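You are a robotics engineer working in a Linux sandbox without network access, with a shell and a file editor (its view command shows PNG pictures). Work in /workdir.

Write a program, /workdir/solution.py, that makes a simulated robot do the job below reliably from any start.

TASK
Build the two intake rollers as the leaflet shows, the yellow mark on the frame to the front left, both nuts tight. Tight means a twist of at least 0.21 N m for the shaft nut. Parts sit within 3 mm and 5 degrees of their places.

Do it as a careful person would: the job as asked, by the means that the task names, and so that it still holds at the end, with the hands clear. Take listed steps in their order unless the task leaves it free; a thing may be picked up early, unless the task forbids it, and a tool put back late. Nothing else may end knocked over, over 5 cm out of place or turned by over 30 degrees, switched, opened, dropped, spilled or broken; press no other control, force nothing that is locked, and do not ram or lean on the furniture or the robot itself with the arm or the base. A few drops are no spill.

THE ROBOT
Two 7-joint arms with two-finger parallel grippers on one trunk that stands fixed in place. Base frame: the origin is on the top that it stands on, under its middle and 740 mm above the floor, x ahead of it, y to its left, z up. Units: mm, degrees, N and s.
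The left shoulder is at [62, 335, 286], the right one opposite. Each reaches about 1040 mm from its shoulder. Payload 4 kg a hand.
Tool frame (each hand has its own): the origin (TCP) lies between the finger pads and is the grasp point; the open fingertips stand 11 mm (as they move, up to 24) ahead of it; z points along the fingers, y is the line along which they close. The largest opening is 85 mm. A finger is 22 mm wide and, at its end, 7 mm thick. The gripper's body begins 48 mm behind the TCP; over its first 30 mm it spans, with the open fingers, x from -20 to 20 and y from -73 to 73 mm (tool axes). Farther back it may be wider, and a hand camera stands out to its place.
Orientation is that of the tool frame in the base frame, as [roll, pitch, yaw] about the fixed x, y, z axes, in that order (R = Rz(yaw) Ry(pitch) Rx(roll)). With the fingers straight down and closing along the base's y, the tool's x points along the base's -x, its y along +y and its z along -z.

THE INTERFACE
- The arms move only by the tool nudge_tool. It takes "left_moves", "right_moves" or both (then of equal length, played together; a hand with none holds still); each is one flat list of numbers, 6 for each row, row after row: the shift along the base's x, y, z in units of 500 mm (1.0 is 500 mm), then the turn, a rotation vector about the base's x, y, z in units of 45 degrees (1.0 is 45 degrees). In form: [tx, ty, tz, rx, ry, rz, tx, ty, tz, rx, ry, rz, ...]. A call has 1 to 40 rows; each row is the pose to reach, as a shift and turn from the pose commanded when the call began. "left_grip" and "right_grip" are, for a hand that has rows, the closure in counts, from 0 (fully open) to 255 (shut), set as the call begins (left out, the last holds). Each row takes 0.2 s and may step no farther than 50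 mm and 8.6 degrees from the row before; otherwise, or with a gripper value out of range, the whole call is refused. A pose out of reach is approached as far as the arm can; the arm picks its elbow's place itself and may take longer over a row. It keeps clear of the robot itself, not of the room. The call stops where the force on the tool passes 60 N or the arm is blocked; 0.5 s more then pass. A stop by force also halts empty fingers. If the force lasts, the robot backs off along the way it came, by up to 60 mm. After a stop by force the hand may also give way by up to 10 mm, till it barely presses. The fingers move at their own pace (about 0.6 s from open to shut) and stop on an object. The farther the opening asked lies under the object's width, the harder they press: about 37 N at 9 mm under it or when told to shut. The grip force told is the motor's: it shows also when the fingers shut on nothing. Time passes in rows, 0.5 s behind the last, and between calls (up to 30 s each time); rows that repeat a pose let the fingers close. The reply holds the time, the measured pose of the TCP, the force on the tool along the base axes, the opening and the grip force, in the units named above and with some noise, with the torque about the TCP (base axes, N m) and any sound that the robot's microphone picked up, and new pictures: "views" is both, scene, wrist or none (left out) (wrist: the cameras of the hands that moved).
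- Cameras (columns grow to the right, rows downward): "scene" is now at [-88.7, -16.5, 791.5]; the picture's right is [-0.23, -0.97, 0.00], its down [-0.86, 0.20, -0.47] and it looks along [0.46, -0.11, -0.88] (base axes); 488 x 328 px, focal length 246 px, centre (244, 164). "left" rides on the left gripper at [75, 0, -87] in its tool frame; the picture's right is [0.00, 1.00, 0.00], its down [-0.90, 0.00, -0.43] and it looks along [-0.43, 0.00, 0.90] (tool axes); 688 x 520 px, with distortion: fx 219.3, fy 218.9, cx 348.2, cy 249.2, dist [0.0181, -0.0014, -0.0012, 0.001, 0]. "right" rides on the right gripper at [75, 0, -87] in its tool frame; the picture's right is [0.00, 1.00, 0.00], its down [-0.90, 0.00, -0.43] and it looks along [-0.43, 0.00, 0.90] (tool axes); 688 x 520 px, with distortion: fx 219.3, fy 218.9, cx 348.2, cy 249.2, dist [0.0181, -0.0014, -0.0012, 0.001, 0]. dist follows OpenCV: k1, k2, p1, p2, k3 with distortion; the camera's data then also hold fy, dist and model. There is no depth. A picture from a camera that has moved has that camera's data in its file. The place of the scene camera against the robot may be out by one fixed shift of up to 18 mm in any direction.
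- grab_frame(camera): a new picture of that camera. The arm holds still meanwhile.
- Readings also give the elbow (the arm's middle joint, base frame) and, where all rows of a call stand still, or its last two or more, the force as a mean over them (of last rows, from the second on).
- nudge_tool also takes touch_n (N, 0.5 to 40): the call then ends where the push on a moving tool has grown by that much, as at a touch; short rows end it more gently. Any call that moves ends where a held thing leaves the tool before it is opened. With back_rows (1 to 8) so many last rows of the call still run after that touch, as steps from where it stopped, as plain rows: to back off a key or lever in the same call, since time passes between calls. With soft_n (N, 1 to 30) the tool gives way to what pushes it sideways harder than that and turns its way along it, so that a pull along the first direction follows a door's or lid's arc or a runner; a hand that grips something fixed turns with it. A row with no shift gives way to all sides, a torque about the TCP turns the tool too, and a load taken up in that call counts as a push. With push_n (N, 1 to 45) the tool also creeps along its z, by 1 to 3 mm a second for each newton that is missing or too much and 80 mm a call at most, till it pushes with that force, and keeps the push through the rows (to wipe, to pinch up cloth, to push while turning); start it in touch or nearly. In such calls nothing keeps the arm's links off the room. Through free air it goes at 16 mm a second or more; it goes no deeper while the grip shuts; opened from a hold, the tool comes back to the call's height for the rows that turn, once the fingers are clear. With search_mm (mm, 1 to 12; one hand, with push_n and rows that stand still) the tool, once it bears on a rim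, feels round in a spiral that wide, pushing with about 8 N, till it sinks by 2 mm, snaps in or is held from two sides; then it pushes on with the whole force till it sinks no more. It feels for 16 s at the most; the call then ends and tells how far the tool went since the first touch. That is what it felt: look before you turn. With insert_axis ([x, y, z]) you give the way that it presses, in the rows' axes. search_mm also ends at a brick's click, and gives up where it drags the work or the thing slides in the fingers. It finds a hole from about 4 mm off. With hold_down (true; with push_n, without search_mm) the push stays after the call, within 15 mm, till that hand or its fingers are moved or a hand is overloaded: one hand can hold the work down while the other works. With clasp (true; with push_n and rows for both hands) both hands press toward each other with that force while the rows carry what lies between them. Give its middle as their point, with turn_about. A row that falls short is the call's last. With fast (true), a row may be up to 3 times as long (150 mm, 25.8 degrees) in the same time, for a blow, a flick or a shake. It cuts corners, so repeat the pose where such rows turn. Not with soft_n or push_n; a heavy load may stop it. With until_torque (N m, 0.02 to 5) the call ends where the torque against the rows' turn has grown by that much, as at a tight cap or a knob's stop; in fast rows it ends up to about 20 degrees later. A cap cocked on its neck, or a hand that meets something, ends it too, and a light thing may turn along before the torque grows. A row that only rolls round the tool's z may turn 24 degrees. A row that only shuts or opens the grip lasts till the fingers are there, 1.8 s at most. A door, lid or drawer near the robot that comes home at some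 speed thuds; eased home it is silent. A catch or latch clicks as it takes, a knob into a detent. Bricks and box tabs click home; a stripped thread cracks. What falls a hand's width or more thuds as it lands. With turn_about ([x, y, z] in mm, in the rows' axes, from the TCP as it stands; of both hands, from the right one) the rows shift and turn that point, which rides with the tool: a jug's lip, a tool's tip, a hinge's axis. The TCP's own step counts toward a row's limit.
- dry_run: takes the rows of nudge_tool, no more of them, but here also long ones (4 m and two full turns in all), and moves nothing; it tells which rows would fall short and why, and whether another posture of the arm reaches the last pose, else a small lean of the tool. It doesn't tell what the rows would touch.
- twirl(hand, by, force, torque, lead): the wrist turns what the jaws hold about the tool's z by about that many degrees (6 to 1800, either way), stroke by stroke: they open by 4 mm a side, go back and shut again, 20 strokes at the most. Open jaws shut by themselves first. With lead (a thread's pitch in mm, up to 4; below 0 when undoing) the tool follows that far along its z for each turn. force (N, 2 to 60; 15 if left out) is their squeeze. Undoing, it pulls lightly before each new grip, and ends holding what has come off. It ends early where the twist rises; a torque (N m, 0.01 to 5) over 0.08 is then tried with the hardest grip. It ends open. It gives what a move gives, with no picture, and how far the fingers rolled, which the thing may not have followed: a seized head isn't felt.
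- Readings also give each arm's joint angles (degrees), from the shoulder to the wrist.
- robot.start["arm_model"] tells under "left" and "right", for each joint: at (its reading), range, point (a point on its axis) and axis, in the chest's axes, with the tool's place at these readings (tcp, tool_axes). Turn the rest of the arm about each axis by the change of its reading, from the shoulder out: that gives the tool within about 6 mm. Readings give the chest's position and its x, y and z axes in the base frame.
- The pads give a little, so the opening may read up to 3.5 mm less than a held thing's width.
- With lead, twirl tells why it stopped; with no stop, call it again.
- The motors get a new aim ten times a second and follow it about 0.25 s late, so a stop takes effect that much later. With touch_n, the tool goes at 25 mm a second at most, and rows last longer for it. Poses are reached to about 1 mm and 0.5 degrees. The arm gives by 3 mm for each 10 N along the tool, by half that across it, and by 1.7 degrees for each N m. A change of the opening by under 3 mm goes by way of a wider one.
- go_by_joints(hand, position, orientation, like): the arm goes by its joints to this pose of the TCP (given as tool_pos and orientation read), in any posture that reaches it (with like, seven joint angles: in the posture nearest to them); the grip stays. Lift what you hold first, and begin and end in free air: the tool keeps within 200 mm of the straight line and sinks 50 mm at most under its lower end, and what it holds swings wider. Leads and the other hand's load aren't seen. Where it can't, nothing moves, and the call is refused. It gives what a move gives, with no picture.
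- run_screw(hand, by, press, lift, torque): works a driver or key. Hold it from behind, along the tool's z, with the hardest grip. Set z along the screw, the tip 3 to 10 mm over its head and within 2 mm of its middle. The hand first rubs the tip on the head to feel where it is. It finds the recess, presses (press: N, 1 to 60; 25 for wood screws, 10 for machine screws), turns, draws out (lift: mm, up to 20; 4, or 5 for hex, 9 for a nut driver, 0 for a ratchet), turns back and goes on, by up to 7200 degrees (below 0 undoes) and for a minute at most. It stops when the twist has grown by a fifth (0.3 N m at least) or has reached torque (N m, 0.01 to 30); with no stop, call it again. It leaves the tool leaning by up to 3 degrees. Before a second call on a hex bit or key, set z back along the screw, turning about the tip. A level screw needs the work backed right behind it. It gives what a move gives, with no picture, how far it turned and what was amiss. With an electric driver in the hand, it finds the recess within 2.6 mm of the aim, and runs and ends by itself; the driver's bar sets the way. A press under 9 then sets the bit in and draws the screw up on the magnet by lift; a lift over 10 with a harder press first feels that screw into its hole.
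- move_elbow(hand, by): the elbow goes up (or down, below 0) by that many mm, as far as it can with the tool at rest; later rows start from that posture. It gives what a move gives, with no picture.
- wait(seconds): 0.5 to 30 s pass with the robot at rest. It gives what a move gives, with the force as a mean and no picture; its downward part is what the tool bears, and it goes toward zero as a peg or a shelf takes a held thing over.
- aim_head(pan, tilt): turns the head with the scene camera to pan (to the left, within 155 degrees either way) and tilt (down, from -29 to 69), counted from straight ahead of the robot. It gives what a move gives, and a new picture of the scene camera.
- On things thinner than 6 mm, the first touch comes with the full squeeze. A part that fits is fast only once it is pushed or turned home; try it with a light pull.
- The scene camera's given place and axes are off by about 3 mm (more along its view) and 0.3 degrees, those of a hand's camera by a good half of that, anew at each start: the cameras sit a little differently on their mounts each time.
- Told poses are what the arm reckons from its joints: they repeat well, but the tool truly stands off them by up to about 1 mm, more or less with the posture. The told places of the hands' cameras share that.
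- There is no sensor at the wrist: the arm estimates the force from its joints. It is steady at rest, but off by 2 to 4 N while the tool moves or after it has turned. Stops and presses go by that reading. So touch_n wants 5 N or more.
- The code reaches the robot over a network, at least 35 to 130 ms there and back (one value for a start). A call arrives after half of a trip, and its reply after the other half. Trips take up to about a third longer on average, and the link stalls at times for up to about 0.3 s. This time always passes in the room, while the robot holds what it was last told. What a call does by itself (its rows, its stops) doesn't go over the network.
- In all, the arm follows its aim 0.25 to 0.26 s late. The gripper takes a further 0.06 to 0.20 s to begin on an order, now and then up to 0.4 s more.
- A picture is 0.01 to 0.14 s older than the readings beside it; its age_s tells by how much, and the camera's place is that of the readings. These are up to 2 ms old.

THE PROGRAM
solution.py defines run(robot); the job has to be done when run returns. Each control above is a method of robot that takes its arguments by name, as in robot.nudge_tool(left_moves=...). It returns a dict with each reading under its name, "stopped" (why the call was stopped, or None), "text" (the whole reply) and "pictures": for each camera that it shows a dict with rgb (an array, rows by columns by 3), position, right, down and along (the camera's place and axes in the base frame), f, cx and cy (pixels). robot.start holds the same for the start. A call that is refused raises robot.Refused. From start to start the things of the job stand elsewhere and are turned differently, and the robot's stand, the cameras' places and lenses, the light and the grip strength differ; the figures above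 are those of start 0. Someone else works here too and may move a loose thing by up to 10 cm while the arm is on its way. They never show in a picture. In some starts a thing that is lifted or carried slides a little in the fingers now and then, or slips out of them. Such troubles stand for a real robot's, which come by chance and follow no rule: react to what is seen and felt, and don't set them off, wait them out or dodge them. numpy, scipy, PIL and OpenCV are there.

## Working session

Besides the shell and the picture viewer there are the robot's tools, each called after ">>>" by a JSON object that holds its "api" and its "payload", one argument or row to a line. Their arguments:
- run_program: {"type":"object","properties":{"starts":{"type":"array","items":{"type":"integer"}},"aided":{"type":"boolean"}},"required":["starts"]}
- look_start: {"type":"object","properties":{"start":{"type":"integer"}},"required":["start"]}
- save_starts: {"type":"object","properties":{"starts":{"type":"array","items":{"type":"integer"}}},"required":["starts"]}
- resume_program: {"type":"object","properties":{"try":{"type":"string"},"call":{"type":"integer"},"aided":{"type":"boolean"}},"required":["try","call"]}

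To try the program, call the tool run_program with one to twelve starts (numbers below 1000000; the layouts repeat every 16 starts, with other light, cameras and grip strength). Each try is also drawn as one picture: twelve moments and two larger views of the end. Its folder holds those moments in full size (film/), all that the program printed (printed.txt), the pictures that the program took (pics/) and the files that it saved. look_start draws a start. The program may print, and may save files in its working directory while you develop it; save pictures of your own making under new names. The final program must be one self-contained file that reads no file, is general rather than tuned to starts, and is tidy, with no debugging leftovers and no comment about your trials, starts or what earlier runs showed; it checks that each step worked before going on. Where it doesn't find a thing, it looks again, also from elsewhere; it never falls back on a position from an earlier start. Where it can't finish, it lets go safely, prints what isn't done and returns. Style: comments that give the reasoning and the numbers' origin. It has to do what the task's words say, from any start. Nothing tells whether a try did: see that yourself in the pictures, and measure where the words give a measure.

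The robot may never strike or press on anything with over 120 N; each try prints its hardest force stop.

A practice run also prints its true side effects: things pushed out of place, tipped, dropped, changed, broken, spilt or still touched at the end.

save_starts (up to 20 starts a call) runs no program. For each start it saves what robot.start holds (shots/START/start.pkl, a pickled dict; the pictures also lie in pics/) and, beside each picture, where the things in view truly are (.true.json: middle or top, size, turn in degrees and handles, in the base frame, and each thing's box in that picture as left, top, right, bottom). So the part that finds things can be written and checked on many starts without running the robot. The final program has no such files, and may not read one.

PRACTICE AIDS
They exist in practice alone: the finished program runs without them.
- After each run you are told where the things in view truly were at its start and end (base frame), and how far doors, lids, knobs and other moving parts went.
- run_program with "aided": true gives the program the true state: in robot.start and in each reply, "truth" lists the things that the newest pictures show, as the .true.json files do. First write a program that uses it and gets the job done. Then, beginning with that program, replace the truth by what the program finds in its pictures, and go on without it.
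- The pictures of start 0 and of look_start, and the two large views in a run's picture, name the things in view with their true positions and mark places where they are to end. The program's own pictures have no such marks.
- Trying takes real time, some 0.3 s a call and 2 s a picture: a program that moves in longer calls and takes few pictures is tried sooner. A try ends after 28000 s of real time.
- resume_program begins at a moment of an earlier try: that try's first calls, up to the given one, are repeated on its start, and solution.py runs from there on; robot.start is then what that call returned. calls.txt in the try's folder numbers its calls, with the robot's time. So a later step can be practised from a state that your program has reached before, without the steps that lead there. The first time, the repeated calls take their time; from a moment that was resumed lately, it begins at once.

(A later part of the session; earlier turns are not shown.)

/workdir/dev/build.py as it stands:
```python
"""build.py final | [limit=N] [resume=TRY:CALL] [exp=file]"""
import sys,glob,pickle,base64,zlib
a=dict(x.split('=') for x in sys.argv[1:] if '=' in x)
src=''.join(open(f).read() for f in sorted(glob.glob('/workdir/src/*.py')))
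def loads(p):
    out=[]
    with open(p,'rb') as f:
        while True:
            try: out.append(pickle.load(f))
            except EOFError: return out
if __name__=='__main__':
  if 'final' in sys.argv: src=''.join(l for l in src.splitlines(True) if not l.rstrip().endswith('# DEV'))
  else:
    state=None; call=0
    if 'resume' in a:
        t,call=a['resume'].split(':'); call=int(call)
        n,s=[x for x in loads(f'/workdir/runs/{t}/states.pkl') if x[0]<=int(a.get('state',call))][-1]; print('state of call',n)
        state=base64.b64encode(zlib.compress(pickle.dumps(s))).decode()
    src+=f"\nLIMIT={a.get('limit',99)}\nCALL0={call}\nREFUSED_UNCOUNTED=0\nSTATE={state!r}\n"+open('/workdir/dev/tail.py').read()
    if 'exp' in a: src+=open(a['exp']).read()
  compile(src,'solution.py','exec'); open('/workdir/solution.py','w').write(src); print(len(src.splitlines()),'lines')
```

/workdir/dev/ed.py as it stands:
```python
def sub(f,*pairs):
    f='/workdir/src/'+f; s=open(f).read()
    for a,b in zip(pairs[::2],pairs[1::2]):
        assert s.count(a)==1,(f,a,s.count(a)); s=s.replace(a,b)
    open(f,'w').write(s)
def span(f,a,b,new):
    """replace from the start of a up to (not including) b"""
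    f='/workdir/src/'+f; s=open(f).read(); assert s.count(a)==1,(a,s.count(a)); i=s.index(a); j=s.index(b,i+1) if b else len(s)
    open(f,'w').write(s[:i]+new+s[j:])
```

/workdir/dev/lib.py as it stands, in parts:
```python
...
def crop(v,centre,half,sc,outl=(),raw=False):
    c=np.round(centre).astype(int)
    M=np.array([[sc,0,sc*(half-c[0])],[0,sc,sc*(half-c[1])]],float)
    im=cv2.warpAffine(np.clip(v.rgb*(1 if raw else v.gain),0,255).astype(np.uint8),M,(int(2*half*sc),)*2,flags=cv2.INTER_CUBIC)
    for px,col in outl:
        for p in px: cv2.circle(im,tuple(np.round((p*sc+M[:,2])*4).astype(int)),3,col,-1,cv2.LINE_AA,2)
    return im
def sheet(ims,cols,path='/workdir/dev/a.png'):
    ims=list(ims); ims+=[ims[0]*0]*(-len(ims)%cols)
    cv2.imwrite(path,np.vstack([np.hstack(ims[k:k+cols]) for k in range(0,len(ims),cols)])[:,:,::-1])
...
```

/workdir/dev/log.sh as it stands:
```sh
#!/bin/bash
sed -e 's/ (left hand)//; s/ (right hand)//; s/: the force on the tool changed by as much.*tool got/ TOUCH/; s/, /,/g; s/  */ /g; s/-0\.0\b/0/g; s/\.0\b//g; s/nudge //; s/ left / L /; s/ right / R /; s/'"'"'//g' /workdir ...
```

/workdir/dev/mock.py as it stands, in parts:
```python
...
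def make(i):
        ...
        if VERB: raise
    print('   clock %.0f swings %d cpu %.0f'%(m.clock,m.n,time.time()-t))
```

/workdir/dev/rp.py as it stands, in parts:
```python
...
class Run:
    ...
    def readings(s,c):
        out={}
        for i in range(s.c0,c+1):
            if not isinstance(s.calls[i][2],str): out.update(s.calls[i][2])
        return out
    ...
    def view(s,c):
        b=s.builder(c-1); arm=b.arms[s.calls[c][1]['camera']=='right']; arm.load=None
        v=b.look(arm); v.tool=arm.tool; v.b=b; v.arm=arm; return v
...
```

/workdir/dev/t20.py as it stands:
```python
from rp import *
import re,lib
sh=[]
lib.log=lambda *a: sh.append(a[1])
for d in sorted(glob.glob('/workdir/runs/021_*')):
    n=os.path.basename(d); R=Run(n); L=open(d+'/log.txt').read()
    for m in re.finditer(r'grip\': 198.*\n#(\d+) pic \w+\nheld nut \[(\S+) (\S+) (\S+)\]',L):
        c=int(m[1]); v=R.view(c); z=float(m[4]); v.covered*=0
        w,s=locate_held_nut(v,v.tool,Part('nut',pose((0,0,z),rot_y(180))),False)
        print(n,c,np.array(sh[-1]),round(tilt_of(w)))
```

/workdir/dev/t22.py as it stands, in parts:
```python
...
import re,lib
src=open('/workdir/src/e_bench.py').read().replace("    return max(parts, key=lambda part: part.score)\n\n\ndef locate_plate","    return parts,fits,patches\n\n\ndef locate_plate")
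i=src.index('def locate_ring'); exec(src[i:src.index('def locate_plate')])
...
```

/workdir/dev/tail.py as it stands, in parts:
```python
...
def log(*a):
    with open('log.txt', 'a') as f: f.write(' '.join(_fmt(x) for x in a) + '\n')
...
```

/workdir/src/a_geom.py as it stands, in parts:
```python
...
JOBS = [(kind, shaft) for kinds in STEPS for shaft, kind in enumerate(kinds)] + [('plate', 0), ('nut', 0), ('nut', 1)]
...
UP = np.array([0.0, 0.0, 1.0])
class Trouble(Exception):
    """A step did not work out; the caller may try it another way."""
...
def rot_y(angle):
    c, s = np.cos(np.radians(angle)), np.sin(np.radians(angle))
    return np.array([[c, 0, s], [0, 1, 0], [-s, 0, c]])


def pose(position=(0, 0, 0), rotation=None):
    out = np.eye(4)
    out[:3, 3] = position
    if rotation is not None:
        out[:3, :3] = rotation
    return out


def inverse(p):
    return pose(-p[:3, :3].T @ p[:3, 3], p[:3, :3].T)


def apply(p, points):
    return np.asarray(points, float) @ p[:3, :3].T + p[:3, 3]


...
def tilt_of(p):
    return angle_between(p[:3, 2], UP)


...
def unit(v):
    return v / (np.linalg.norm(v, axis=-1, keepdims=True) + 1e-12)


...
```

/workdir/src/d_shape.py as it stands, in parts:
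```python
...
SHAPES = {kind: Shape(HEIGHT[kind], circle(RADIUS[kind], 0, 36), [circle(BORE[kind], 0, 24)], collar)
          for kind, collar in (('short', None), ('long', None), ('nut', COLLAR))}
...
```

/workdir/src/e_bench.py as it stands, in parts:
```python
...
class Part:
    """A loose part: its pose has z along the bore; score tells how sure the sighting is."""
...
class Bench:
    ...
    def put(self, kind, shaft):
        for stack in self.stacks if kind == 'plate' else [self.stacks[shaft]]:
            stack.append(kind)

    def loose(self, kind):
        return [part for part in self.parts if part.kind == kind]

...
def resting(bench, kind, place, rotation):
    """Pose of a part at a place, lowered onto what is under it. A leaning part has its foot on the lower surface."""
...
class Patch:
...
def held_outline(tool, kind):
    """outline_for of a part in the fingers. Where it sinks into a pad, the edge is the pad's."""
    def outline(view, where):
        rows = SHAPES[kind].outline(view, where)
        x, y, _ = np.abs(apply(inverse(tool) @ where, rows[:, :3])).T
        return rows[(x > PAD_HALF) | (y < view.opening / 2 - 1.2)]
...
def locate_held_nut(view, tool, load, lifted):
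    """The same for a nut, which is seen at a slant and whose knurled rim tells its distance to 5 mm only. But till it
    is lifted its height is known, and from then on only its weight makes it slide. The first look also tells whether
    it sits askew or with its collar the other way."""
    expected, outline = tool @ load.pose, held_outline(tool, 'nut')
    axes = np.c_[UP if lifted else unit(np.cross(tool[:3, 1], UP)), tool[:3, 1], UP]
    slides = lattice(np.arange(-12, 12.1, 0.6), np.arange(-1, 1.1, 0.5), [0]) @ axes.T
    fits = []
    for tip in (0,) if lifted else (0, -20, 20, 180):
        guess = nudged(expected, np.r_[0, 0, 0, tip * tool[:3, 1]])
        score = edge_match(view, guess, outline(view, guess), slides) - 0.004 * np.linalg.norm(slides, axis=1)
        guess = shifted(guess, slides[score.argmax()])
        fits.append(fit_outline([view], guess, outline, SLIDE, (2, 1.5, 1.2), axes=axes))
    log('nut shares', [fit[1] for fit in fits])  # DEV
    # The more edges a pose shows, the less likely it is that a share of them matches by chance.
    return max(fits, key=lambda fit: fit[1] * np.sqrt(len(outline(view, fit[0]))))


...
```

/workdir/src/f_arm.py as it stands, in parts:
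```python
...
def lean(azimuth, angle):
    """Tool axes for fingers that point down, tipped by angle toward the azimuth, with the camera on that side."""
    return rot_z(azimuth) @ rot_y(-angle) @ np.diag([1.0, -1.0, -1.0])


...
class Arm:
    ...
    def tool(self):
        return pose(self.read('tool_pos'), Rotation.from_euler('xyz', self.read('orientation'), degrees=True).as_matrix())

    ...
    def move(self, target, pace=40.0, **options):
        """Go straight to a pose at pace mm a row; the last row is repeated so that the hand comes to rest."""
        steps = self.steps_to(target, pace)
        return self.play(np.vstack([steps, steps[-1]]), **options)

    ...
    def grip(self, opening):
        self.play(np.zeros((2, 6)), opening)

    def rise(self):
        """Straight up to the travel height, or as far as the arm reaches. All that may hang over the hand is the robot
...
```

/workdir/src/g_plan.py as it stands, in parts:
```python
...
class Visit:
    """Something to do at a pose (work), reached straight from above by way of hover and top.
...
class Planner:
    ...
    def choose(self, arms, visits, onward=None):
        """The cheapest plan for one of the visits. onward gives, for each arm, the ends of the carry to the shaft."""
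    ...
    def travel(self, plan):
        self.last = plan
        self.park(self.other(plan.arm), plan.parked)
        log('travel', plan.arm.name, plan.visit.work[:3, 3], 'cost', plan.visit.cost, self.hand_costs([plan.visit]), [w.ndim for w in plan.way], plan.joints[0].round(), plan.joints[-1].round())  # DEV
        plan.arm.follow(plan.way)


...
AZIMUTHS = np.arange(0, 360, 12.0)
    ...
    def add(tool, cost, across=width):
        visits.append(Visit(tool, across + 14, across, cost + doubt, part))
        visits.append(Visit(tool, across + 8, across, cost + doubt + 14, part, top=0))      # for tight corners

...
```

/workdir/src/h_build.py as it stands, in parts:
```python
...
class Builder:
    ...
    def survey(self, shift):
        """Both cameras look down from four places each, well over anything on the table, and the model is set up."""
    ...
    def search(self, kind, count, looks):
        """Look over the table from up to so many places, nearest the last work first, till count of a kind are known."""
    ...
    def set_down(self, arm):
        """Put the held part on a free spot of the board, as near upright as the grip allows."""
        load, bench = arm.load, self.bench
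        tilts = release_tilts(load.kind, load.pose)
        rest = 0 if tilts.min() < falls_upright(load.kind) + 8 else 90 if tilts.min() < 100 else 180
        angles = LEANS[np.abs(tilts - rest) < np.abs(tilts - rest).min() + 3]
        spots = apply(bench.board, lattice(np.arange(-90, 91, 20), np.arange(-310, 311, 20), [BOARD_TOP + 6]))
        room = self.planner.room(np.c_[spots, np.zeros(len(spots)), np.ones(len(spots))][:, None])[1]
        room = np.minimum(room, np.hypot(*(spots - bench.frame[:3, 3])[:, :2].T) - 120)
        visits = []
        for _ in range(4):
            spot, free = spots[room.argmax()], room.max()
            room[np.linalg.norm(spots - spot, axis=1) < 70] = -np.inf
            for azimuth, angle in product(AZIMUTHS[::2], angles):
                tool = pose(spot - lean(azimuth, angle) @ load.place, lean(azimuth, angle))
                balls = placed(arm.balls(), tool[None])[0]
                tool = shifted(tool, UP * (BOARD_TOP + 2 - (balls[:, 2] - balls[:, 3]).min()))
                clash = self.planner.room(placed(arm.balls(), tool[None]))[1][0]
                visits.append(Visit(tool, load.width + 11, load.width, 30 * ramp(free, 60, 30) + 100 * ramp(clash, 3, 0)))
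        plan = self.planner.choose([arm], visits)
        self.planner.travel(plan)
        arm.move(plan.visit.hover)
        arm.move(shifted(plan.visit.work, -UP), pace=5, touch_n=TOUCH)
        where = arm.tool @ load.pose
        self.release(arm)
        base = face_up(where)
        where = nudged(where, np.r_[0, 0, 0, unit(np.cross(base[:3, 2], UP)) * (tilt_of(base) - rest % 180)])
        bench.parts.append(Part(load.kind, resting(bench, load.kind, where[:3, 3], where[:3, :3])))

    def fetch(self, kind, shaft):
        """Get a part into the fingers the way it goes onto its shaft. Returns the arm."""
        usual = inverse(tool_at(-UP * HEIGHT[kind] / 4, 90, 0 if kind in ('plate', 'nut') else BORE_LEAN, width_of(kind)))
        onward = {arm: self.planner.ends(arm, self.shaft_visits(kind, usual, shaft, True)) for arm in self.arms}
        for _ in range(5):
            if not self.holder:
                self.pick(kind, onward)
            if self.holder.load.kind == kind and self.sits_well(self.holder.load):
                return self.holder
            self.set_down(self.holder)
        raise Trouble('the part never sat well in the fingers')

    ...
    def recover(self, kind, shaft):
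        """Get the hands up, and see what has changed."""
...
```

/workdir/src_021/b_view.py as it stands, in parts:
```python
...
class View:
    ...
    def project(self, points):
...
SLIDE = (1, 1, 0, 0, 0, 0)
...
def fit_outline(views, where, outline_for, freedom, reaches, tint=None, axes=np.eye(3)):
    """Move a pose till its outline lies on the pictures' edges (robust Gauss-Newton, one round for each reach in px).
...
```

```bash
cd /workdir/dev && ./log.sh 021_start31 | sed -n '/^#335 /,/^#352 /p' | cut -c1-170; cat > t23.py <<'EOF'
from rp import *
R=Run('021_start31'); ims=[]
for c in (341,343,371):
    v=R.view(c); v.covered*=0; print(v.arm.offset)
    L=Part('nut',pose((0,0,21),rot_y(180)))
    ax=np.c_[unit(np.cross(v.tool[:3, 1], UP)), v.tool[:3, 1], UP]
    w,s=fit_outline([v],v.tool@L.pose,held_outline(v.tool,'nut'),SLIDE,(3,2,1.5,1.2),axes=ax)
    w2,s2=fit_outline([v],w,held_outline(v.tool,'nut'),(1,1,1,0,1,0),(3,3,2,2,1.5,1.2),axes=ax)
    print(c,apply(inverse(v.tool),w[:3,3]),s,apply(inverse(v.tool),w2[:3,3]),tilt_of(w2),s2)
    ims.append(crop(v,v.project(w[:3,3]),40,7,[(v.project(apply(w,SHAPES['nut'].outline(v,w)[:,:3])),(255,0,0))]))
sheet(ims,3)
EOF
python3 t23.py
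```

```text
#335 pic left
#336 t574 L 4 [73.4 32.6 0 0 0.2 0] -> [515.8 442.4 99.2] F [-0.7 -3.9 -0.3] op 43.60
#337 pic left
board [0 2.8] 0.68
found ((nut [515.2 442.8 19] 0.00 0.50 0.79))
travel L [515.2 442.8 39.6] cost 0.00 [0] () [-14 26 0 88 0 66 2] [-14 42 0 101 0 37 2]
#338 t576 L 3 [-0.6 0.4 -19.6 0 -0.1 -12] {left_grip: 126} -> [515.1 442.8 79.9] F [0.7 -4.1 -1.1] op 43.60
#339 t578 L 10 [0.1 0 -40.3 0 0.1 0] {touch_n: 8} -> [515 442.4 39.4] F [-0.7 -0.1 1.5] op 43.60
#340 t580 L 2 [0 0 0 0 0 0] {left_grip: 198} -> [514.9 442.3 39.3] F [-0.8 -0.4 1.6] op 28.00
#341 pic left
held nut [0.3 -0.2 20.3] moved [-0.1 0.2 0] [0 0 0] 0.35
#342 t583 L 9 [0.3 0.5 188.7 0 0.1 0] -> [515.5 442.6 228.5] F [0 -0.7 0.3] op 28.00
#343 pic left
held nut [0.3 -0.1 20.2] moved [0 -0.1 0.1] [0 0 0] 0.45
travel L [495.4 35.2 184.9] cost 0.00 [11.5] (1) [34 33 0 76 0 71 51] [34 35 0 80 0 64 51]
#344 t586 go_by L -> [495.8 35.3 227.8] F [-0.9 3.2 -0.4] op 28.00 [-1.2 0 -1.7 0.2 0.9 -0.3 -0.5]
#345 t587 L 3 [-0.4 -0.1 -16.6 0.2 0.1 0.1] -> [494.8 35.3 211.3] F [-1.2 1.4 0.4] op 28.00
#346 t588 L 4 [-6.1 74.5 0 0 0 0] -> [488.9 110.1 211.6] F [-0.1 2 0.2] op 28.00
#347 pic left
held nut [0.3 0.3 21.2] moved [-0.4 0 -1] [0 0 0] 0.42
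tip shares (0.98 0.74 0.54 0.54)
tip [-0.1 0.7 0]
#348 t590 L 4 [6.9 -74.2 0.6 -0.3 0.1 0] -> [495.6 35.5 212.3] F [-1.8 2.1 0.4] op 28.00
#349 t591 L 4 [0.2 0.4 -11.1 0.3 -0.1 -0.2] {touch_n: 8} -> [495.6 36 201.1] F [-0.5 -0.3 -0.3] op 28.00
#350 t593 L 5 [0.2 -0.1 -9.9 -0.3 -0.2 0.3] {touch_n: 6} -> [495.4 35.7 193.3] F [1 -0.4 -0.8] op 28.00 stopped in row 5 TOUCH
#351 pic left
held nut [0.3 -0.4 20.9] moved [0.6 0.1 0.3] [0 0 0] 0.36
entry [0.2 -0.2] -4.61 [1 -0.4 -0.8]
#352 t594 L 2 [0 0 0 0 0 0] {left_grip: 146} -> [495.4 35.7 193.3] F [1.6 -0.1 -1.6] op 36.00
[-0.74  0.62  3.58]
341 [-0.12 -0.08 21.  ] 0.35964243291475073 [ 1.42 -0.3  18.54] 5.57942992059516 0.6781166607263465
[-0.74  0.62  3.58]
343 [ 0.17 -0.09 21.  ] 0.4617722756359079 [ 1.32 -0.32 19.04] 4.9508467669262055 0.7706478981471891
[-0.74  0.62  3.58]
371 [ 0.18 -0.09 21.  ] 0.6754674980617086 [ 2.45 -0.09 17.97] 0.1072119648092592 0.7356792502264076
```

View /workdir/dev/a.png

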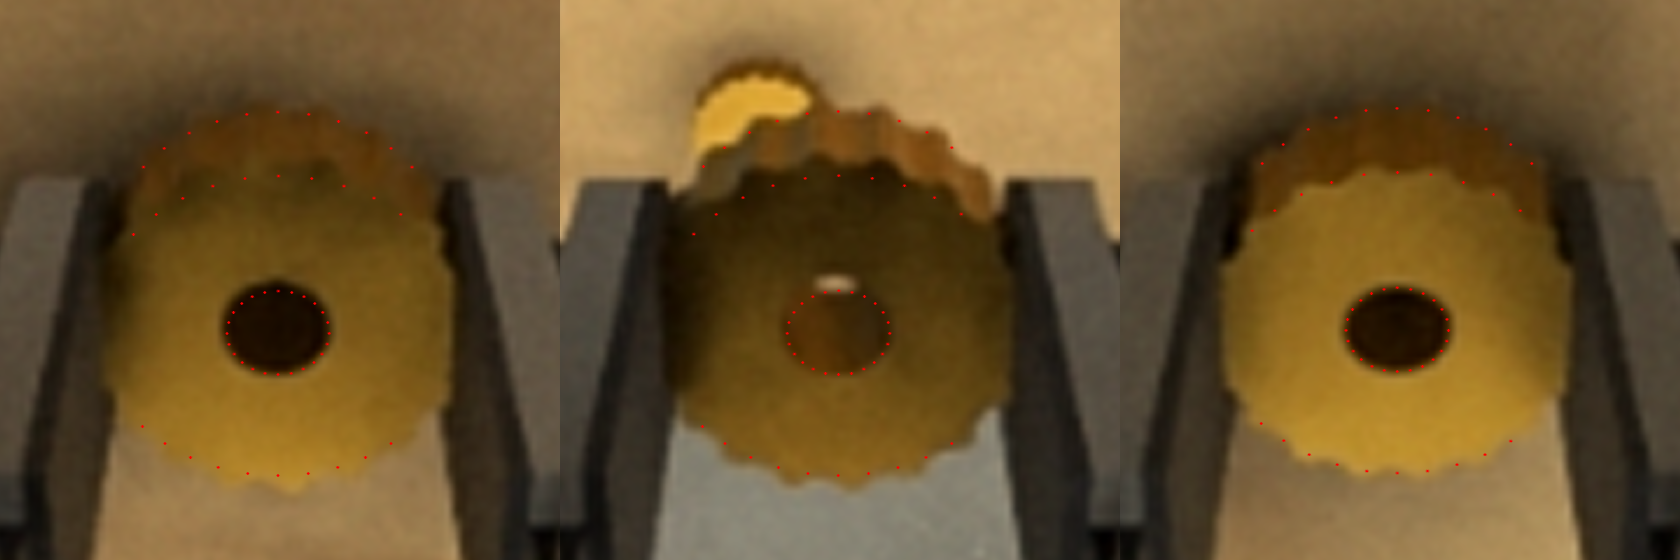

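```bash
cd /workdir && cat > /tmp/e.py <<'EOF'
import sys; sys.path.insert(0,'/workdir/dev')
from ed import *
sub('e_bench.py',
'''    for tip in (0,) if lifted else (0, -20, 20, 180):
''','''    tips, freedom = ([0], SLIDE) if lifted else ([0, -15, 15, 180], (1, 1, 0, 0, 1, 0))
    for tip in tips:
''','guess, outline, SLIDE, (2, 1.5, 1.2), axes=axes))','guess, outline, freedom, (2, 2, 1.5, 1.2), axes=axes))')
EOF
python3 /tmp/e.py; cd dev; sed -i 's/round(tilt_of(w)))/turn_vector(v.tool[:3,:3].T@w[:3,:3]@rot_y(180))[1].round(1),apply(inverse(v.tool),w[:3,3]),m[2])/' t20.py; python3 t20.py
```

```text
021_start17 363 [0.75 0.76 0.43 0.37] -1.8 [-0.25  0.32 21.  ] -0.0
021_start17 393 [0.68 0.63 0.53 0.31] -2.3 [ 0.16  0.3  21.2 ] 0.5
021_start18 369 [0.8  0.8  0.79 0.3 ] 0.2 [ 0.38  0.04 21.8 ] 0.3
021_start18 399 [0.68 0.64 0.68 0.24] 0.3 [-0.16  0.09 20.2 ] -0.2
021_start28 395 [0.83 0.68 0.82 0.3 ] -0.2 [ 0.77  0.56 20.6 ] 0.9
021_start28 426 [0.71 0.71 0.71 0.3 ] -3.8 [ 0.45  0.87 21.2 ] 1.0
021_start28 453 [0.59 0.47 0.52 0.67] -179.0 [ 1.22  0.22 21.2 ] 1.2
021_start29 446 [0.71 0.65 0.62 0.3 ] 0.2 [ 0.28 -0.01 20.2 ] 0.3
021_start29 476 [0.77 0.75 0.77 0.25] -0.8 [ 0.48 -0.38 19.9 ] 0.6
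021_start30 342 [0.82 0.8  0.82 0.29] -1.3 [-0.4   0.19 21.3 ] -0.3
021_start30 372 [0.79 0.79 0.79 0.28] -1.5 [-0.1   0.52 20.5 ] -0.1
021_start31 341 [0.64 0.64 0.32 0.29] -6.9 [ 0.06 -0.28 20.3 ] 0.3
021_start31 371 [0.69 0.64 0.63 0.31] -2.1 [-0.3  -0.08 21.3 ] -0.1
021_start36 377 [0.79 0.79 0.68 0.34] -2.2 [-0.26  0.33 20.5 ] -0.0
021_start36 411 [0.76 0.73 0.68 0.33] -1.2 [ 0.43 -0.03 21.3 ] 0.6
021_start38 346 [0.79 0.72 0.78 0.32] -1.4 [ 1.68 -0.61 20.3 ] 1.9
021_start38 454 [0.7  0.66 0.71 0.3 ] 1.2 [ 0.62 -0.46 21.  ] 0.5
```

```bash
cd /workdir && cat dev/exp1.py
cat > dev/t24.py <<'EOF'
from mock import *
import mock
mock.VERB=True
rng=np.random.default_rng(1)
for i in (0,5,6,9):
  for trial in range(3):
    m,b=make(i); b.bench.parts=[]
    for k,s in JOBS[:15]: b.bench.put(k,s)
    pl=apply(b.bench.board,(rng.uniform(-250,140),rng.choice([-1,1])*rng.uniform(120,450),0))
    b.bench.parts.append(Part('nut',resting(b.bench,'nut',pl,rot_y(180))))
    t=time.time(); print('layout',i,pl.round())
    try: b.add('nut',0)
    except Trouble as e: print('TROUBLE',e)
    print('   clock %.0f swings %d cpu %.0f'%(m.clock,m.n,time.time()-t), b.tight)
EOF
cd dev; python3 t24.py | sed 's/\. / /g; s/\.\]/]/g; s/  */ /g'
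```

```text
def experiment(robot):
    b=Builder(robot); b.survey(); arm=b.arms[0]
    def st(tag,r):
        t=[t for t in r.get('truth',[]) if t['name']=='shaft nut' and t['centre'][2]>100]
        log('X',tag,yaw_of(arm.tool),'Tz %.3f'%arm.read('torque')[2],t[:1])
    st('open',arm.play(np.zeros((2,6)),views='wrist'))
    arm.grip(0); st('shut',arm.play(np.zeros((2,6))))
    for i in range(14):
        st('+',arm.play(np.array([[0,0,0,0,0,-1.0]]*2),**({'views':'wrist'} if i%3==2 else {})))
        if abs(arm.read('torque')[2])>0.75: break
    for i in range(10):
        st('-',arm.play(np.array([[0,0,0,0,0,1.0 if i<4 else 5]]*2),**({'views':'wrist'} if i%3==2 else {})))
    arm.grip(42); st('open',arm.play(np.zeros((2,6)),views='wrist'))
    r=b.link.call('twirl',hand='left',by=300,lead=1.25,torque=0.45); st('twirl',arm.play(np.zeros((2,6)),views='wrist'))
lying {'name': 'long spacer', 'centre': [500.0, -262.0, 11.0], 'size': [22.0, 22.0, 25.0], 'yaw': 45.0, 'tilt': 90, 'foot_top_z': [-4.0, 26.0], 'box': [410, 168, 432, 190]} [-0.71 0.7 0 ]
layout 0 [544 101 0]
 take nut [544 101 19] 180 left cost 80.0 0 [ -4 69 0 76 -56 79 147]
 take nut [ 321 -181 26] 90 right cost 58.00000000000004 0 [ 25 40 -0 112 -6 50 -8]
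 take nut [546 159 19] 0 left cost 0.0 0 [ 19 46 0 91 -0 43 125]
 clock 304 swings 10 cpu 2 [0]
lying {'name': 'long spacer', 'centre': [500.0, -262.0, 11.0], 'size': [22.0, 22.0, 25.0], 'yaw': 45.0, 'tilt': 90, 'foot_top_z': [-4.0, 26.0], 'box': [410, 168, 432, 190]} [-0.71 0.7 0 ]
layout 0 [704 20 0]
 take nut [704 20 19] 180 right cost 80.0 0 [ 6 81 -0 43 -66 75 120]
 take nut [589 89 26] 90 left cost 63.99999999999999 0 [25 59 0 60 2 70 10]
 take nut [589 89 19] 0 left cost 0.0 0 [25 52 0 76 0 52 83]
 clock 300 swings 11 cpu 2 [0]
lying {'name': 'long spacer', 'centre': [500.0, -262.0, 11.0], 'size': [22.0, 22.0, 25.0], 'yaw': 45.0, 'tilt': 90, 'foot_top_z': [-4.0, 26.0], 'box': [410, 168, 432, 190]} [-0.71 0.7 0 ]
layout 0 [ 222 -174 0]
 take nut [ 222 -174 19] 180 right cost 80.0 0 [-11 69 -35 103 3 71 144]
 take nut [589 89 26] 90 left cost 64.00000000000001 0 [25 59 0 60 2 70 10]
 take nut [589 89 19] 0 left cost 0.0 0 [25 52 0 76 0 52 83]
 clock 300 swings 11 cpu 2 [0]
layout 5 [565 101 0]
 take nut [565 101 19] 180 left cost 80.0 0 [ -4 71 0 70 -56 81 144]
 take nut [ 357 -143 26] 90 left cost 76.00000000000001 7 [ 47 52 0 81 -25 53 114]
 take nut [ 357 -143 19] 0 left cost 0.0 0 [58 50 0 81 -0 49 74]
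 clock 280 swings 6 cpu 2 [0]
layout 5 [691 115 0]
 take nut [691 115 19] 180 right cost 80.0 0 [ 0 78 -35 62 -47 38 117]
 take nut [583 196 26] 90 left cost 64.00000000000003 0 [ 12 53 0 74 -5 62 -22]
 take nut [626 126 19] 0 left cost 0.0 0 [20 55 0 70 0 55 88]
 clock 298 swings 10 cpu 2 [0]
layout 5 [695 99 0]
 take nut [695 99 19] 180 right cost 80.0 0 [ 12 81 -0 42 -69 70 117]
 take nut [ 286 -101 26] 90 left cost 57.999999999999986 0 [67 56 0 71 7 74 14]
 take nut [626 126 19] 0 left cost 0.0 0 [20 55 0 70 0 55 88]
 clock 303 swings 12 cpu 2 [0]
layout 6 [626 213 0]
 take nut [626 213 19] 180 right cost 80.0 0 [ 11 81 -35 53 -40 44 111]
 take nut [584 195 26] 90 left cost 64.00000000000003 0 [ 12 53 0 73 -5 62 -22]
 take nut [627 124 19] 0 left cost 0.0 0 [20 55 0 70 0 55 88]
 clock 297 swings 10 cpu 2 [0]
layout 6 [233 -43 0]
 take nut [233 -43 7] 180 right cost 95.0 0 [ -8 69 -35 109 -19 50 143]
 take nut [584 195 26] 90 left cost 64.00000000000003 0 [ 12 53 0 73 -5 62 -22]
 take nut [627 124 19] 0 left cost 0.0 0 [20 55 0 70 0 55 88]
 clock 301 swings 11 cpu 2 [0]
layout 6 [ 332 -246 0]
 take nut [ 332 -246 19] 180 left cost 80.0 5 [ 91 65 0 90 87 60 -151]
 take nut [627 124 26] 90 left cost 58.000000000000014 2 [31 58 0 66 24 64 64]
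 take nut [584 195 19] 0 left cost 0.0 0 [14 48 0 85 0 46 94]
 clock 292 swings 9 cpu 2 [0]
lying {'name': 'short spacer', 'centre': [455.0, -300.0, 11.0], 'size': [22.0, 22.0, 13.0], 'yaw': -139.0, 'tilt': 90, 'foot_top_z': [-3.0, 25.0], 'box': [285, 199, 298, 212]} [-0.66 0.75 0 ]
layout 9 [ 283 -419 0]
 take nut [ 283 -419 7] 180 right cost 80.0 0 [ 32 71 35 101 -2 70 -143]
 take nut [ 357 -144 26] 90 right cost 58.00000000000004 0 [ 52 36 -0 125 45 32 39]
 take nut [ 287 -101 19] 0 left cost 0.0 0 [ 62 43 0 98 0 39 -86]
 clock 302 swings 10 cpu 2 [0]
lying {'name': 'short spacer', 'centre': [455.0, -300.0, 11.0], 'size': [22.0, 22.0, 13.0], 'yaw': -139.0, 'tilt': 90, 'foot_top_z': [-3.0, 25.0], 'box': [285, 199, 298, 212]} [-0.66 0.75 0 ]
layout 9 [ 372 -189 0]
 take nut [ 372 -189 19] 180 right cost 80.0 0 [ 84 69 35 100 14 61 -139]
 take nut [ 357 -144 26] 90 right cost 58.00000000000004 0 [ 52 36 -0 125 45 32 39]
 take nut [ 287 -101 19] 0 left cost 0.0 0 [ 62 43 0 98 0 39 -86]
 clock 301 swings 10 cpu 2 [0]
lying {'name': 'short spacer', 'centre': [455.0, -300.0, 11.0], 'size': [22.0, 22.0, 13.0], 'yaw': -139.0, 'tilt': 90, 'foot_top_z': [-3.0, 25.0], 'box': [285, 199, 298, 212]} [-0.66 0.75 0 ]
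layout 9 [678 427 0]
 take nut [678 427 7] 180 left cost 80.0 0 [ 18 69 0 79 74 67 -145]
 take nut [626 124 26] 90 left cost 58.00000000000004 3 [31 58 0 66 24 63 64]
 take nut [584 195 19] 0 left cost 0.0 0 [14 48 0 85 0 46 94]
 clock 292 swings 9 cpu 2 [0]
```

```bash
cd /workdir && cat > /tmp/e.py <<'EOF'
import sys; sys.path.insert(0,'/workdir/dev')
from ed import *
sub('h_build.py','''        for _ in range(4):
            spot, free''','''        for _ in range(8):
            spot, free''','''        for _ in range(5):
            if not self.holder''','''        for _ in range(6):
            if not self.holder''')
EOF
python3 /tmp/e.py
cat > dev/exp3.py <<'EOF'

def experiment(robot):
    global slant
    b = Builder(robot); b.survey((0, 0, 0))
    rng = np.random.default_rng(int(abs(b.bench.frame[0, 3]) * 100))
    _look = b.look
    def look(arm, lifted=True):
        v = _look(arm, lifted)
        log('TRUE', [(t['centre'], t.get('tilt')) for t in b.link.readings.get('truth', []) if t['name'] == 'shaft nut'])
        return v
    b.look = look
    def get():
        for attempt in range(6):
            try:
                if attempt: b.recover('nut', 0)
                return b.fetch('nut', 0)
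            except Trouble as e:
                log('== TROUBLE', e); print(e)
        raise Trouble('gave up')
    arm = get()
    for p in b.bench.loose('nut'): b.other = p.place
    _loose = b.bench.loose
    b.bench.loose = lambda kind: [p for p in _loose(kind) if kind != 'nut' or np.linalg.norm(p.place - b.other) > 20]
    real = slant
    for i in range(6):
        log('== ROUND', i)
        try:
            if i % 3 == 0:
                slant = lambda kind, where: 180 - real(kind, where) if kind == 'nut' else real(kind, where)
                b.set_down(arm); arm = get(); slant = real
                log('== NOW INVERTED'); b.set_down(arm)
            else:
                side = np.sign(apply(inverse(b.bench.board), arm.tool[:3, 3])[1])
                at = apply(b.bench.board, (rng.uniform(-110, 20), side * rng.uniform(150, 230), rng.uniform(110, 200)))
                plan = b.planner.choose([arm], [Visit(pose(at, lean(az, 55)), 40, 28, hover=0) for az in AZIMUTHS])
                b.planner.travel(plan); arm.move(plan.visit.work); arm.load = None; arm.grip(45); arm.rise()
                b.last_place = at; b.search('nut', 1, 3)
        except Trouble as e:
            slant = real; log('== TROUBLE', e); print(e); b.recover('nut', 0)
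        arm = get()
        log('== GOT', i)
    b.set_down(arm)
EOF
python3 dev/build.py exp=dev/exp3.py
```

```text
2142 lines
```

>>> {"api": "run_program", "payload": {
  "starts": [28,17,30,19],
  "aided": true
}}

```text
start 28: the program ran to its end; ended at 58 s after 31 calls; force stops 0; side effects: none; picture: runs/022_start28/film.png
truly, at the start (base frame, mm): long spacer middle [450.0, -264.0, 24.0], turned 23.0 degrees; green intake wheel middle [165.0, -312.0, 10.0], turned 63.0 degrees; short spacer middle [234.0, -349.0, 11.0], turned -50.0 degrees; orange intake wheel middle [807.0, 90.0, 21.0], turned 114.0 degrees; short spacer middle [572.0, -35.0, 18.0], turned -63.0 degrees; green intake wheel middle [644.0, 373.0, 15.0], turned 26.0 degrees; short spacer middle [337.0, -167.0, 18.0], turned -138.0 degrees; short spacer middle [617.0, -85.0, 18.0], turned -10.0 degrees; orange intake wheel middle [506.0, -118.0, 21.0], turned 148.0 degrees; short spacer middle [540.0, -215.0, 11.0], turned 41.0 degrees; green intake wheel middle [251.0, -131.0, 21.0], turned 136.0 degrees; short spacer middle [739.0, 25.0, 18.0], turned 77.0 degrees; orange intake wheel middle [675.0, 131.0, 21.0], turned 81.0 degrees; long spacer middle [460.0, 147.0, 24.0], turned -114.0 degrees; side plate middle [233.0, -255.0, 26.0], turned 135.0 degrees; shaft nut middle [682.0, 293.0, 19.0], turned 45.0 degrees
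truly, at the end (base frame, mm): long spacer middle [450.0, -264.0, 24.0], turned 23.0 degrees; green intake wheel middle [165.0, -312.0, 10.0], turned 63.0 degrees; short spacer middle [234.0, -349.0, 11.0], turned -50.0 degrees; short spacer middle [572.0, -35.0, 18.0], turned -63.0 degrees; short spacer middle [337.0, -167.0, 18.0], turned -138.0 degrees; orange intake wheel middle [506.0, -118.0, 21.0], turned 148.0 degrees; short spacer middle [540.0, -215.0, 11.0], turned 41.0 degrees; green intake wheel middle [251.0, -131.0, 21.0], turned 136.0 degrees; orange intake wheel middle [675.0, 131.0, 21.0], turned 81.0 degrees; long spacer middle [460.0, 147.0, 24.0], turned -114.0 degrees; side plate middle [233.0, -255.0, 26.0], turned 135.0 degrees; intake frame middle [484.0, -4.0, 90.0], turned 45.0 degrees; intake kit board middle [499.0, -18.0, 11.0], turned 45.0 degrees
no hand finds a clear way to it
no hand finds a clear way to it
no hand finds a clear way to it
no hand finds a clear way to it
no hand finds a clear way to it
no hand finds a clear way to it
EXC Trouble('gave up')

start 17: the program ran to its end; ended at 56 s after 31 calls; force stops 0; side effects: none; picture: runs/022_start17/film.png
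truly, at the start (base frame, mm): long spacer middle [570.0, 99.0, 24.0], turned 19.0 degrees; green intake wheel middle [420.0, -75.0, 21.0], turned 107.0 degrees; short spacer middle [644.0, 215.0, 18.0], turned -24.0 degrees; orange intake wheel middle [582.0, 419.0, 21.0], turned 140.0 degrees; short spacer middle [697.0, 379.0, 6.0], turned 54.0 degrees; green intake wheel middle [475.0, 539.0, 10.0], turned -94.0 degrees; short spacer middle [634.0, 27.0, 18.0], turned -48.0 degrees; short spacer middle [645.0, 153.0, 18.0], turned -44.0 degrees; orange intake wheel middle [654.0, -68.0, 21.0], turned -111.0 degrees; short spacer middle [477.0, -173.0, 18.0], turned 16.0 degrees; green intake wheel middle [679.0, -203.0, 17.0], turned 147.0 degrees; short spacer middle [349.0, 257.0, 6.0], turned -116.0 degrees; orange intake wheel middle [603.0, 320.0, 21.0], turned 63.0 degrees; long spacer middle [331.0, 300.0, 11.0], turned 91.0 degrees; side plate middle [495.0, -265.0, 26.0], turned -180.0 degrees; shaft nut middle [406.0, 449.0, 19.0], turned -165.0 degrees
truly, at the end (base frame, mm): long spacer middle [570.0, 99.0, 24.0], turned 19.0 degrees; green intake wheel middle [420.0, -75.0, 21.0], turned 107.0 degrees; short spacer middle [644.0, 215.0, 18.0], turned -24.0 degrees; orange intake wheel middle [582.0, 419.0, 21.0], turned 140.0 degrees; short spacer middle [697.0, 379.0, 6.0], turned 54.0 degrees; green intake wheel middle [475.0, 539.0, 10.0], turned -94.0 degrees; short spacer middle [634.0, 27.0, 18.0], turned -48.0 degrees; short spacer middle [645.0, 153.0, 18.0], turned -44.0 degrees; orange intake wheel middle [654.0, -68.0, 21.0], turned -111.0 degrees; short spacer middle [477.0, -173.0, 18.0], turned 16.0 degrees; green intake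 wheel middle [679.0, -203.0, 17.0], turned 147.0 degrees; short spacer middle [349.0, 257.0, 6.0], turned -116.0 degrees; orange intake wheel middle [603.0, 320.0, 21.0], turned 63.0 degrees; long spacer middle [331.0, 300.0, 11.0], turned 91.0 degrees; side plate middle [495.0, -265.0, 26.0], turned -180.0 degrees; shaft nut middle [406.0, 449.0, 19.0], turned -165.0 degrees
no hand finds a clear way to it
no hand finds a clear way to it
no hand finds a clear way to it
no hand finds a clear way to it
no hand finds a clear way to it
no hand finds a clear way to it
EXC Trouble('gave up')

start 30: the program ran to its end; ended at 57 s after 31 calls; force stops 0; side effects: none; picture: runs/022_start30/film.png
truly, at the start (base frame, mm): long spacer middle [688.0, -336.0, 13.0], turned -136.0 degrees; green intake wheel middle [450.0, -345.0, 21.0], turned -88.0 degrees; short spacer middle [658.0, -396.0, 18.0], turned 157.0 degrees; orange intake wheel middle [455.0, 42.0, 21.0], turned -174.0 degrees; short spacer middle [395.0, 313.0, 11.0], turned -5.0 degrees; green intake wheel middle [650.0, 157.0, 21.0], turned -172.0 degrees; short spacer middle [598.0, -227.0, 18.0], turned -113.0 degrees; short spacer middle [402.0, -21.0, 18.0], turned 29.0 degrees; orange intake wheel middle [675.0, -273.0, 18.0], turned -116.0 degrees; short spacer middle [597.0, -129.0, 18.0], turned 0.0 degrees; green intake wheel middle [359.0, -369.0, 19.0], turned 153.0 degrees; short spacer middle [564.0, 310.0, 6.0], turned 142.0 degrees; orange intake wheel middle [659.0, -42.0, 21.0], turned 3.0 degrees; long spacer middle [569.0, 4.0, 24.0], turned 13.0 degrees; side plate middle [495.0, -465.0, 26.0], turned 180.0 degrees; shaft nut middle [444.0, 223.0,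 19.0], turned -115.0 degrees
truly, at the end (base frame, mm): long spacer middle [688.0, -336.0, 13.0], turned -136.0 degrees; green intake wheel middle [450.0, -345.0, 21.0], turned -88.0 degrees; short spacer middle [658.0, -396.0, 18.0], turned 157.0 degrees; orange intake wheel middle [455.0, 42.0, 21.0], turned -174.0 degrees; short spacer middle [395.0, 313.0, 11.0], turned -5.0 degrees; green intake wheel middle [650.0, 157.0, 21.0], turned -172.0 degrees; short spacer middle [598.0, -227.0, 18.0], turned -113.0 degrees; short spacer middle [402.0, -21.0, 18.0], turned 29.0 degrees; orange intake wheel middle [675.0, -273.0, 18.0], turned -116.0 degrees; short spacer middle [597.0, -129.0, 18.0], turned 0.0 degrees; green intake wheel middle [359.0, -369.0, 19.0], turned 153.0 degrees; short spacer middle [564.0, 310.0, 6.0], turned 142.0 degrees; orange intake wheel middle [659.0, -42.0, 21.0], turned 3.0 degrees; long spacer middle [569.0, 4.0, 24.0], turned 13.0 degrees; side plate middle [495.0, -465.0, 26.0], turned 180.0 degrees; shaft nut middle [444.0, 223.0, 19.0], turned -115.0 degrees
no hand finds a clear way to it
no hand finds a clear way to it
no hand finds a clear way to it
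no hand finds a clear way to it
no hand finds a clear way to it
no hand finds a clear way to it
EXC Trouble('gave up')

start 19: the program ran to its end; ended at 59 s after 31 calls; force stops 0; side effects: none; picture: runs/022_start19/film.png
truly, at the start (base frame, mm): long spacer middle [679.0, -60.0, 13.0], turned -34.0 degrees; green intake wheel middle [420.0, -75.0, 21.0], turned 107.0 degrees; short spacer middle [550.0, -170.0, 18.0], turned 14.0 degrees; orange intake wheel middle [464.0, 270.0, 21.0], turned 32.0 degrees; short spacer middle [350.0, 445.0, 6.0], turned 79.0 degrees; green intake wheel middle [320.0, 374.0, 10.0], turned 2.0 degrees; short spacer middle [570.0, 152.0, 18.0], turned -71.0 degrees; short spacer middle [581.0, 84.0, 18.0], turned -127.0 degrees; orange intake wheel middle [469.0, -361.0, 10.0], turned 100.0 degrees; short spacer middle [639.0, 115.0, 18.0], turned 13.0 degrees; green intake wheel middle [632.0, -234.0, 21.0], turned 125.0 degrees; short spacer middle [317.0, 528.0, 6.0], turned 104.0 degrees; orange intake wheel middle [556.0, 374.0, 21.0], turned -102.0 degrees; long spacer middle [632.0, 219.0, 24.0], turned -67.0 degrees; side plate middle [495.0, -265.0, 26.0], turned -180.0 degrees; shaft nut middle [425.0, 440.0, 19.0], turned 90.0 degrees
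truly, at the end (base frame, mm): long spacer middle [679.0, -60.0, 13.0], turned -34.0 degrees; green intake wheel middle [420.0, -75.0, 21.0], turned 107.0 degrees; short spacer middle [550.0, -170.0, 18.0], turned 14.0 degrees; orange intake wheel middle [464.0, 270.0, 21.0], turned 32.0 degrees; short spacer middle [350.0, 445.0, 6.0], turned 79.0 degrees; green intake wheel middle [320.0, 374.0, 10.0], turned 2.0 degrees; short spacer middle [570.0, 152.0, 18.0], turned -71.0 degrees; short spacer middle [581.0, 84.0, 18.0], turned -127.0 degrees; orange intake wheel middle [469.0, -361.0, 10.0], turned 100.0 degrees; short spacer middle [639.0, 115.0, 18.0], turned 13.0 degrees; green intake wheel middle [632.0, -234.0, 21.0], turned 125.0 degrees; short spacer middle [317.0, 528.0, 6.0], turned 104.0 degrees; orange intake wheel middle [556.0, 374.0, 21.0], turned -102.0 degrees; long spacer middle [632.0, 219.0, 24.0], turned -67.0 degrees; side plate middle [495.0, -265.0, 26.0], turned -180.0 degrees; shaft nut middle [425.0, 440.0, 19.0], turned 90.0 degrees
no hand finds a clear way to it
no hand finds a clear way to it
no hand finds a clear way to it
no hand finds a clear way to it
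no hand finds a clear way to it
no hand finds a clear way to it
EXC Trouble('gave up')
```

```bash
cd /workdir && sed -i 's/^    _look = b.look$/    _look = b.look; b.bench.stack_top = lambda shaft: 158.0/' dev/exp3.py && python3 dev/build.py exp=dev/exp3.py
```

```text
2142 lines
```

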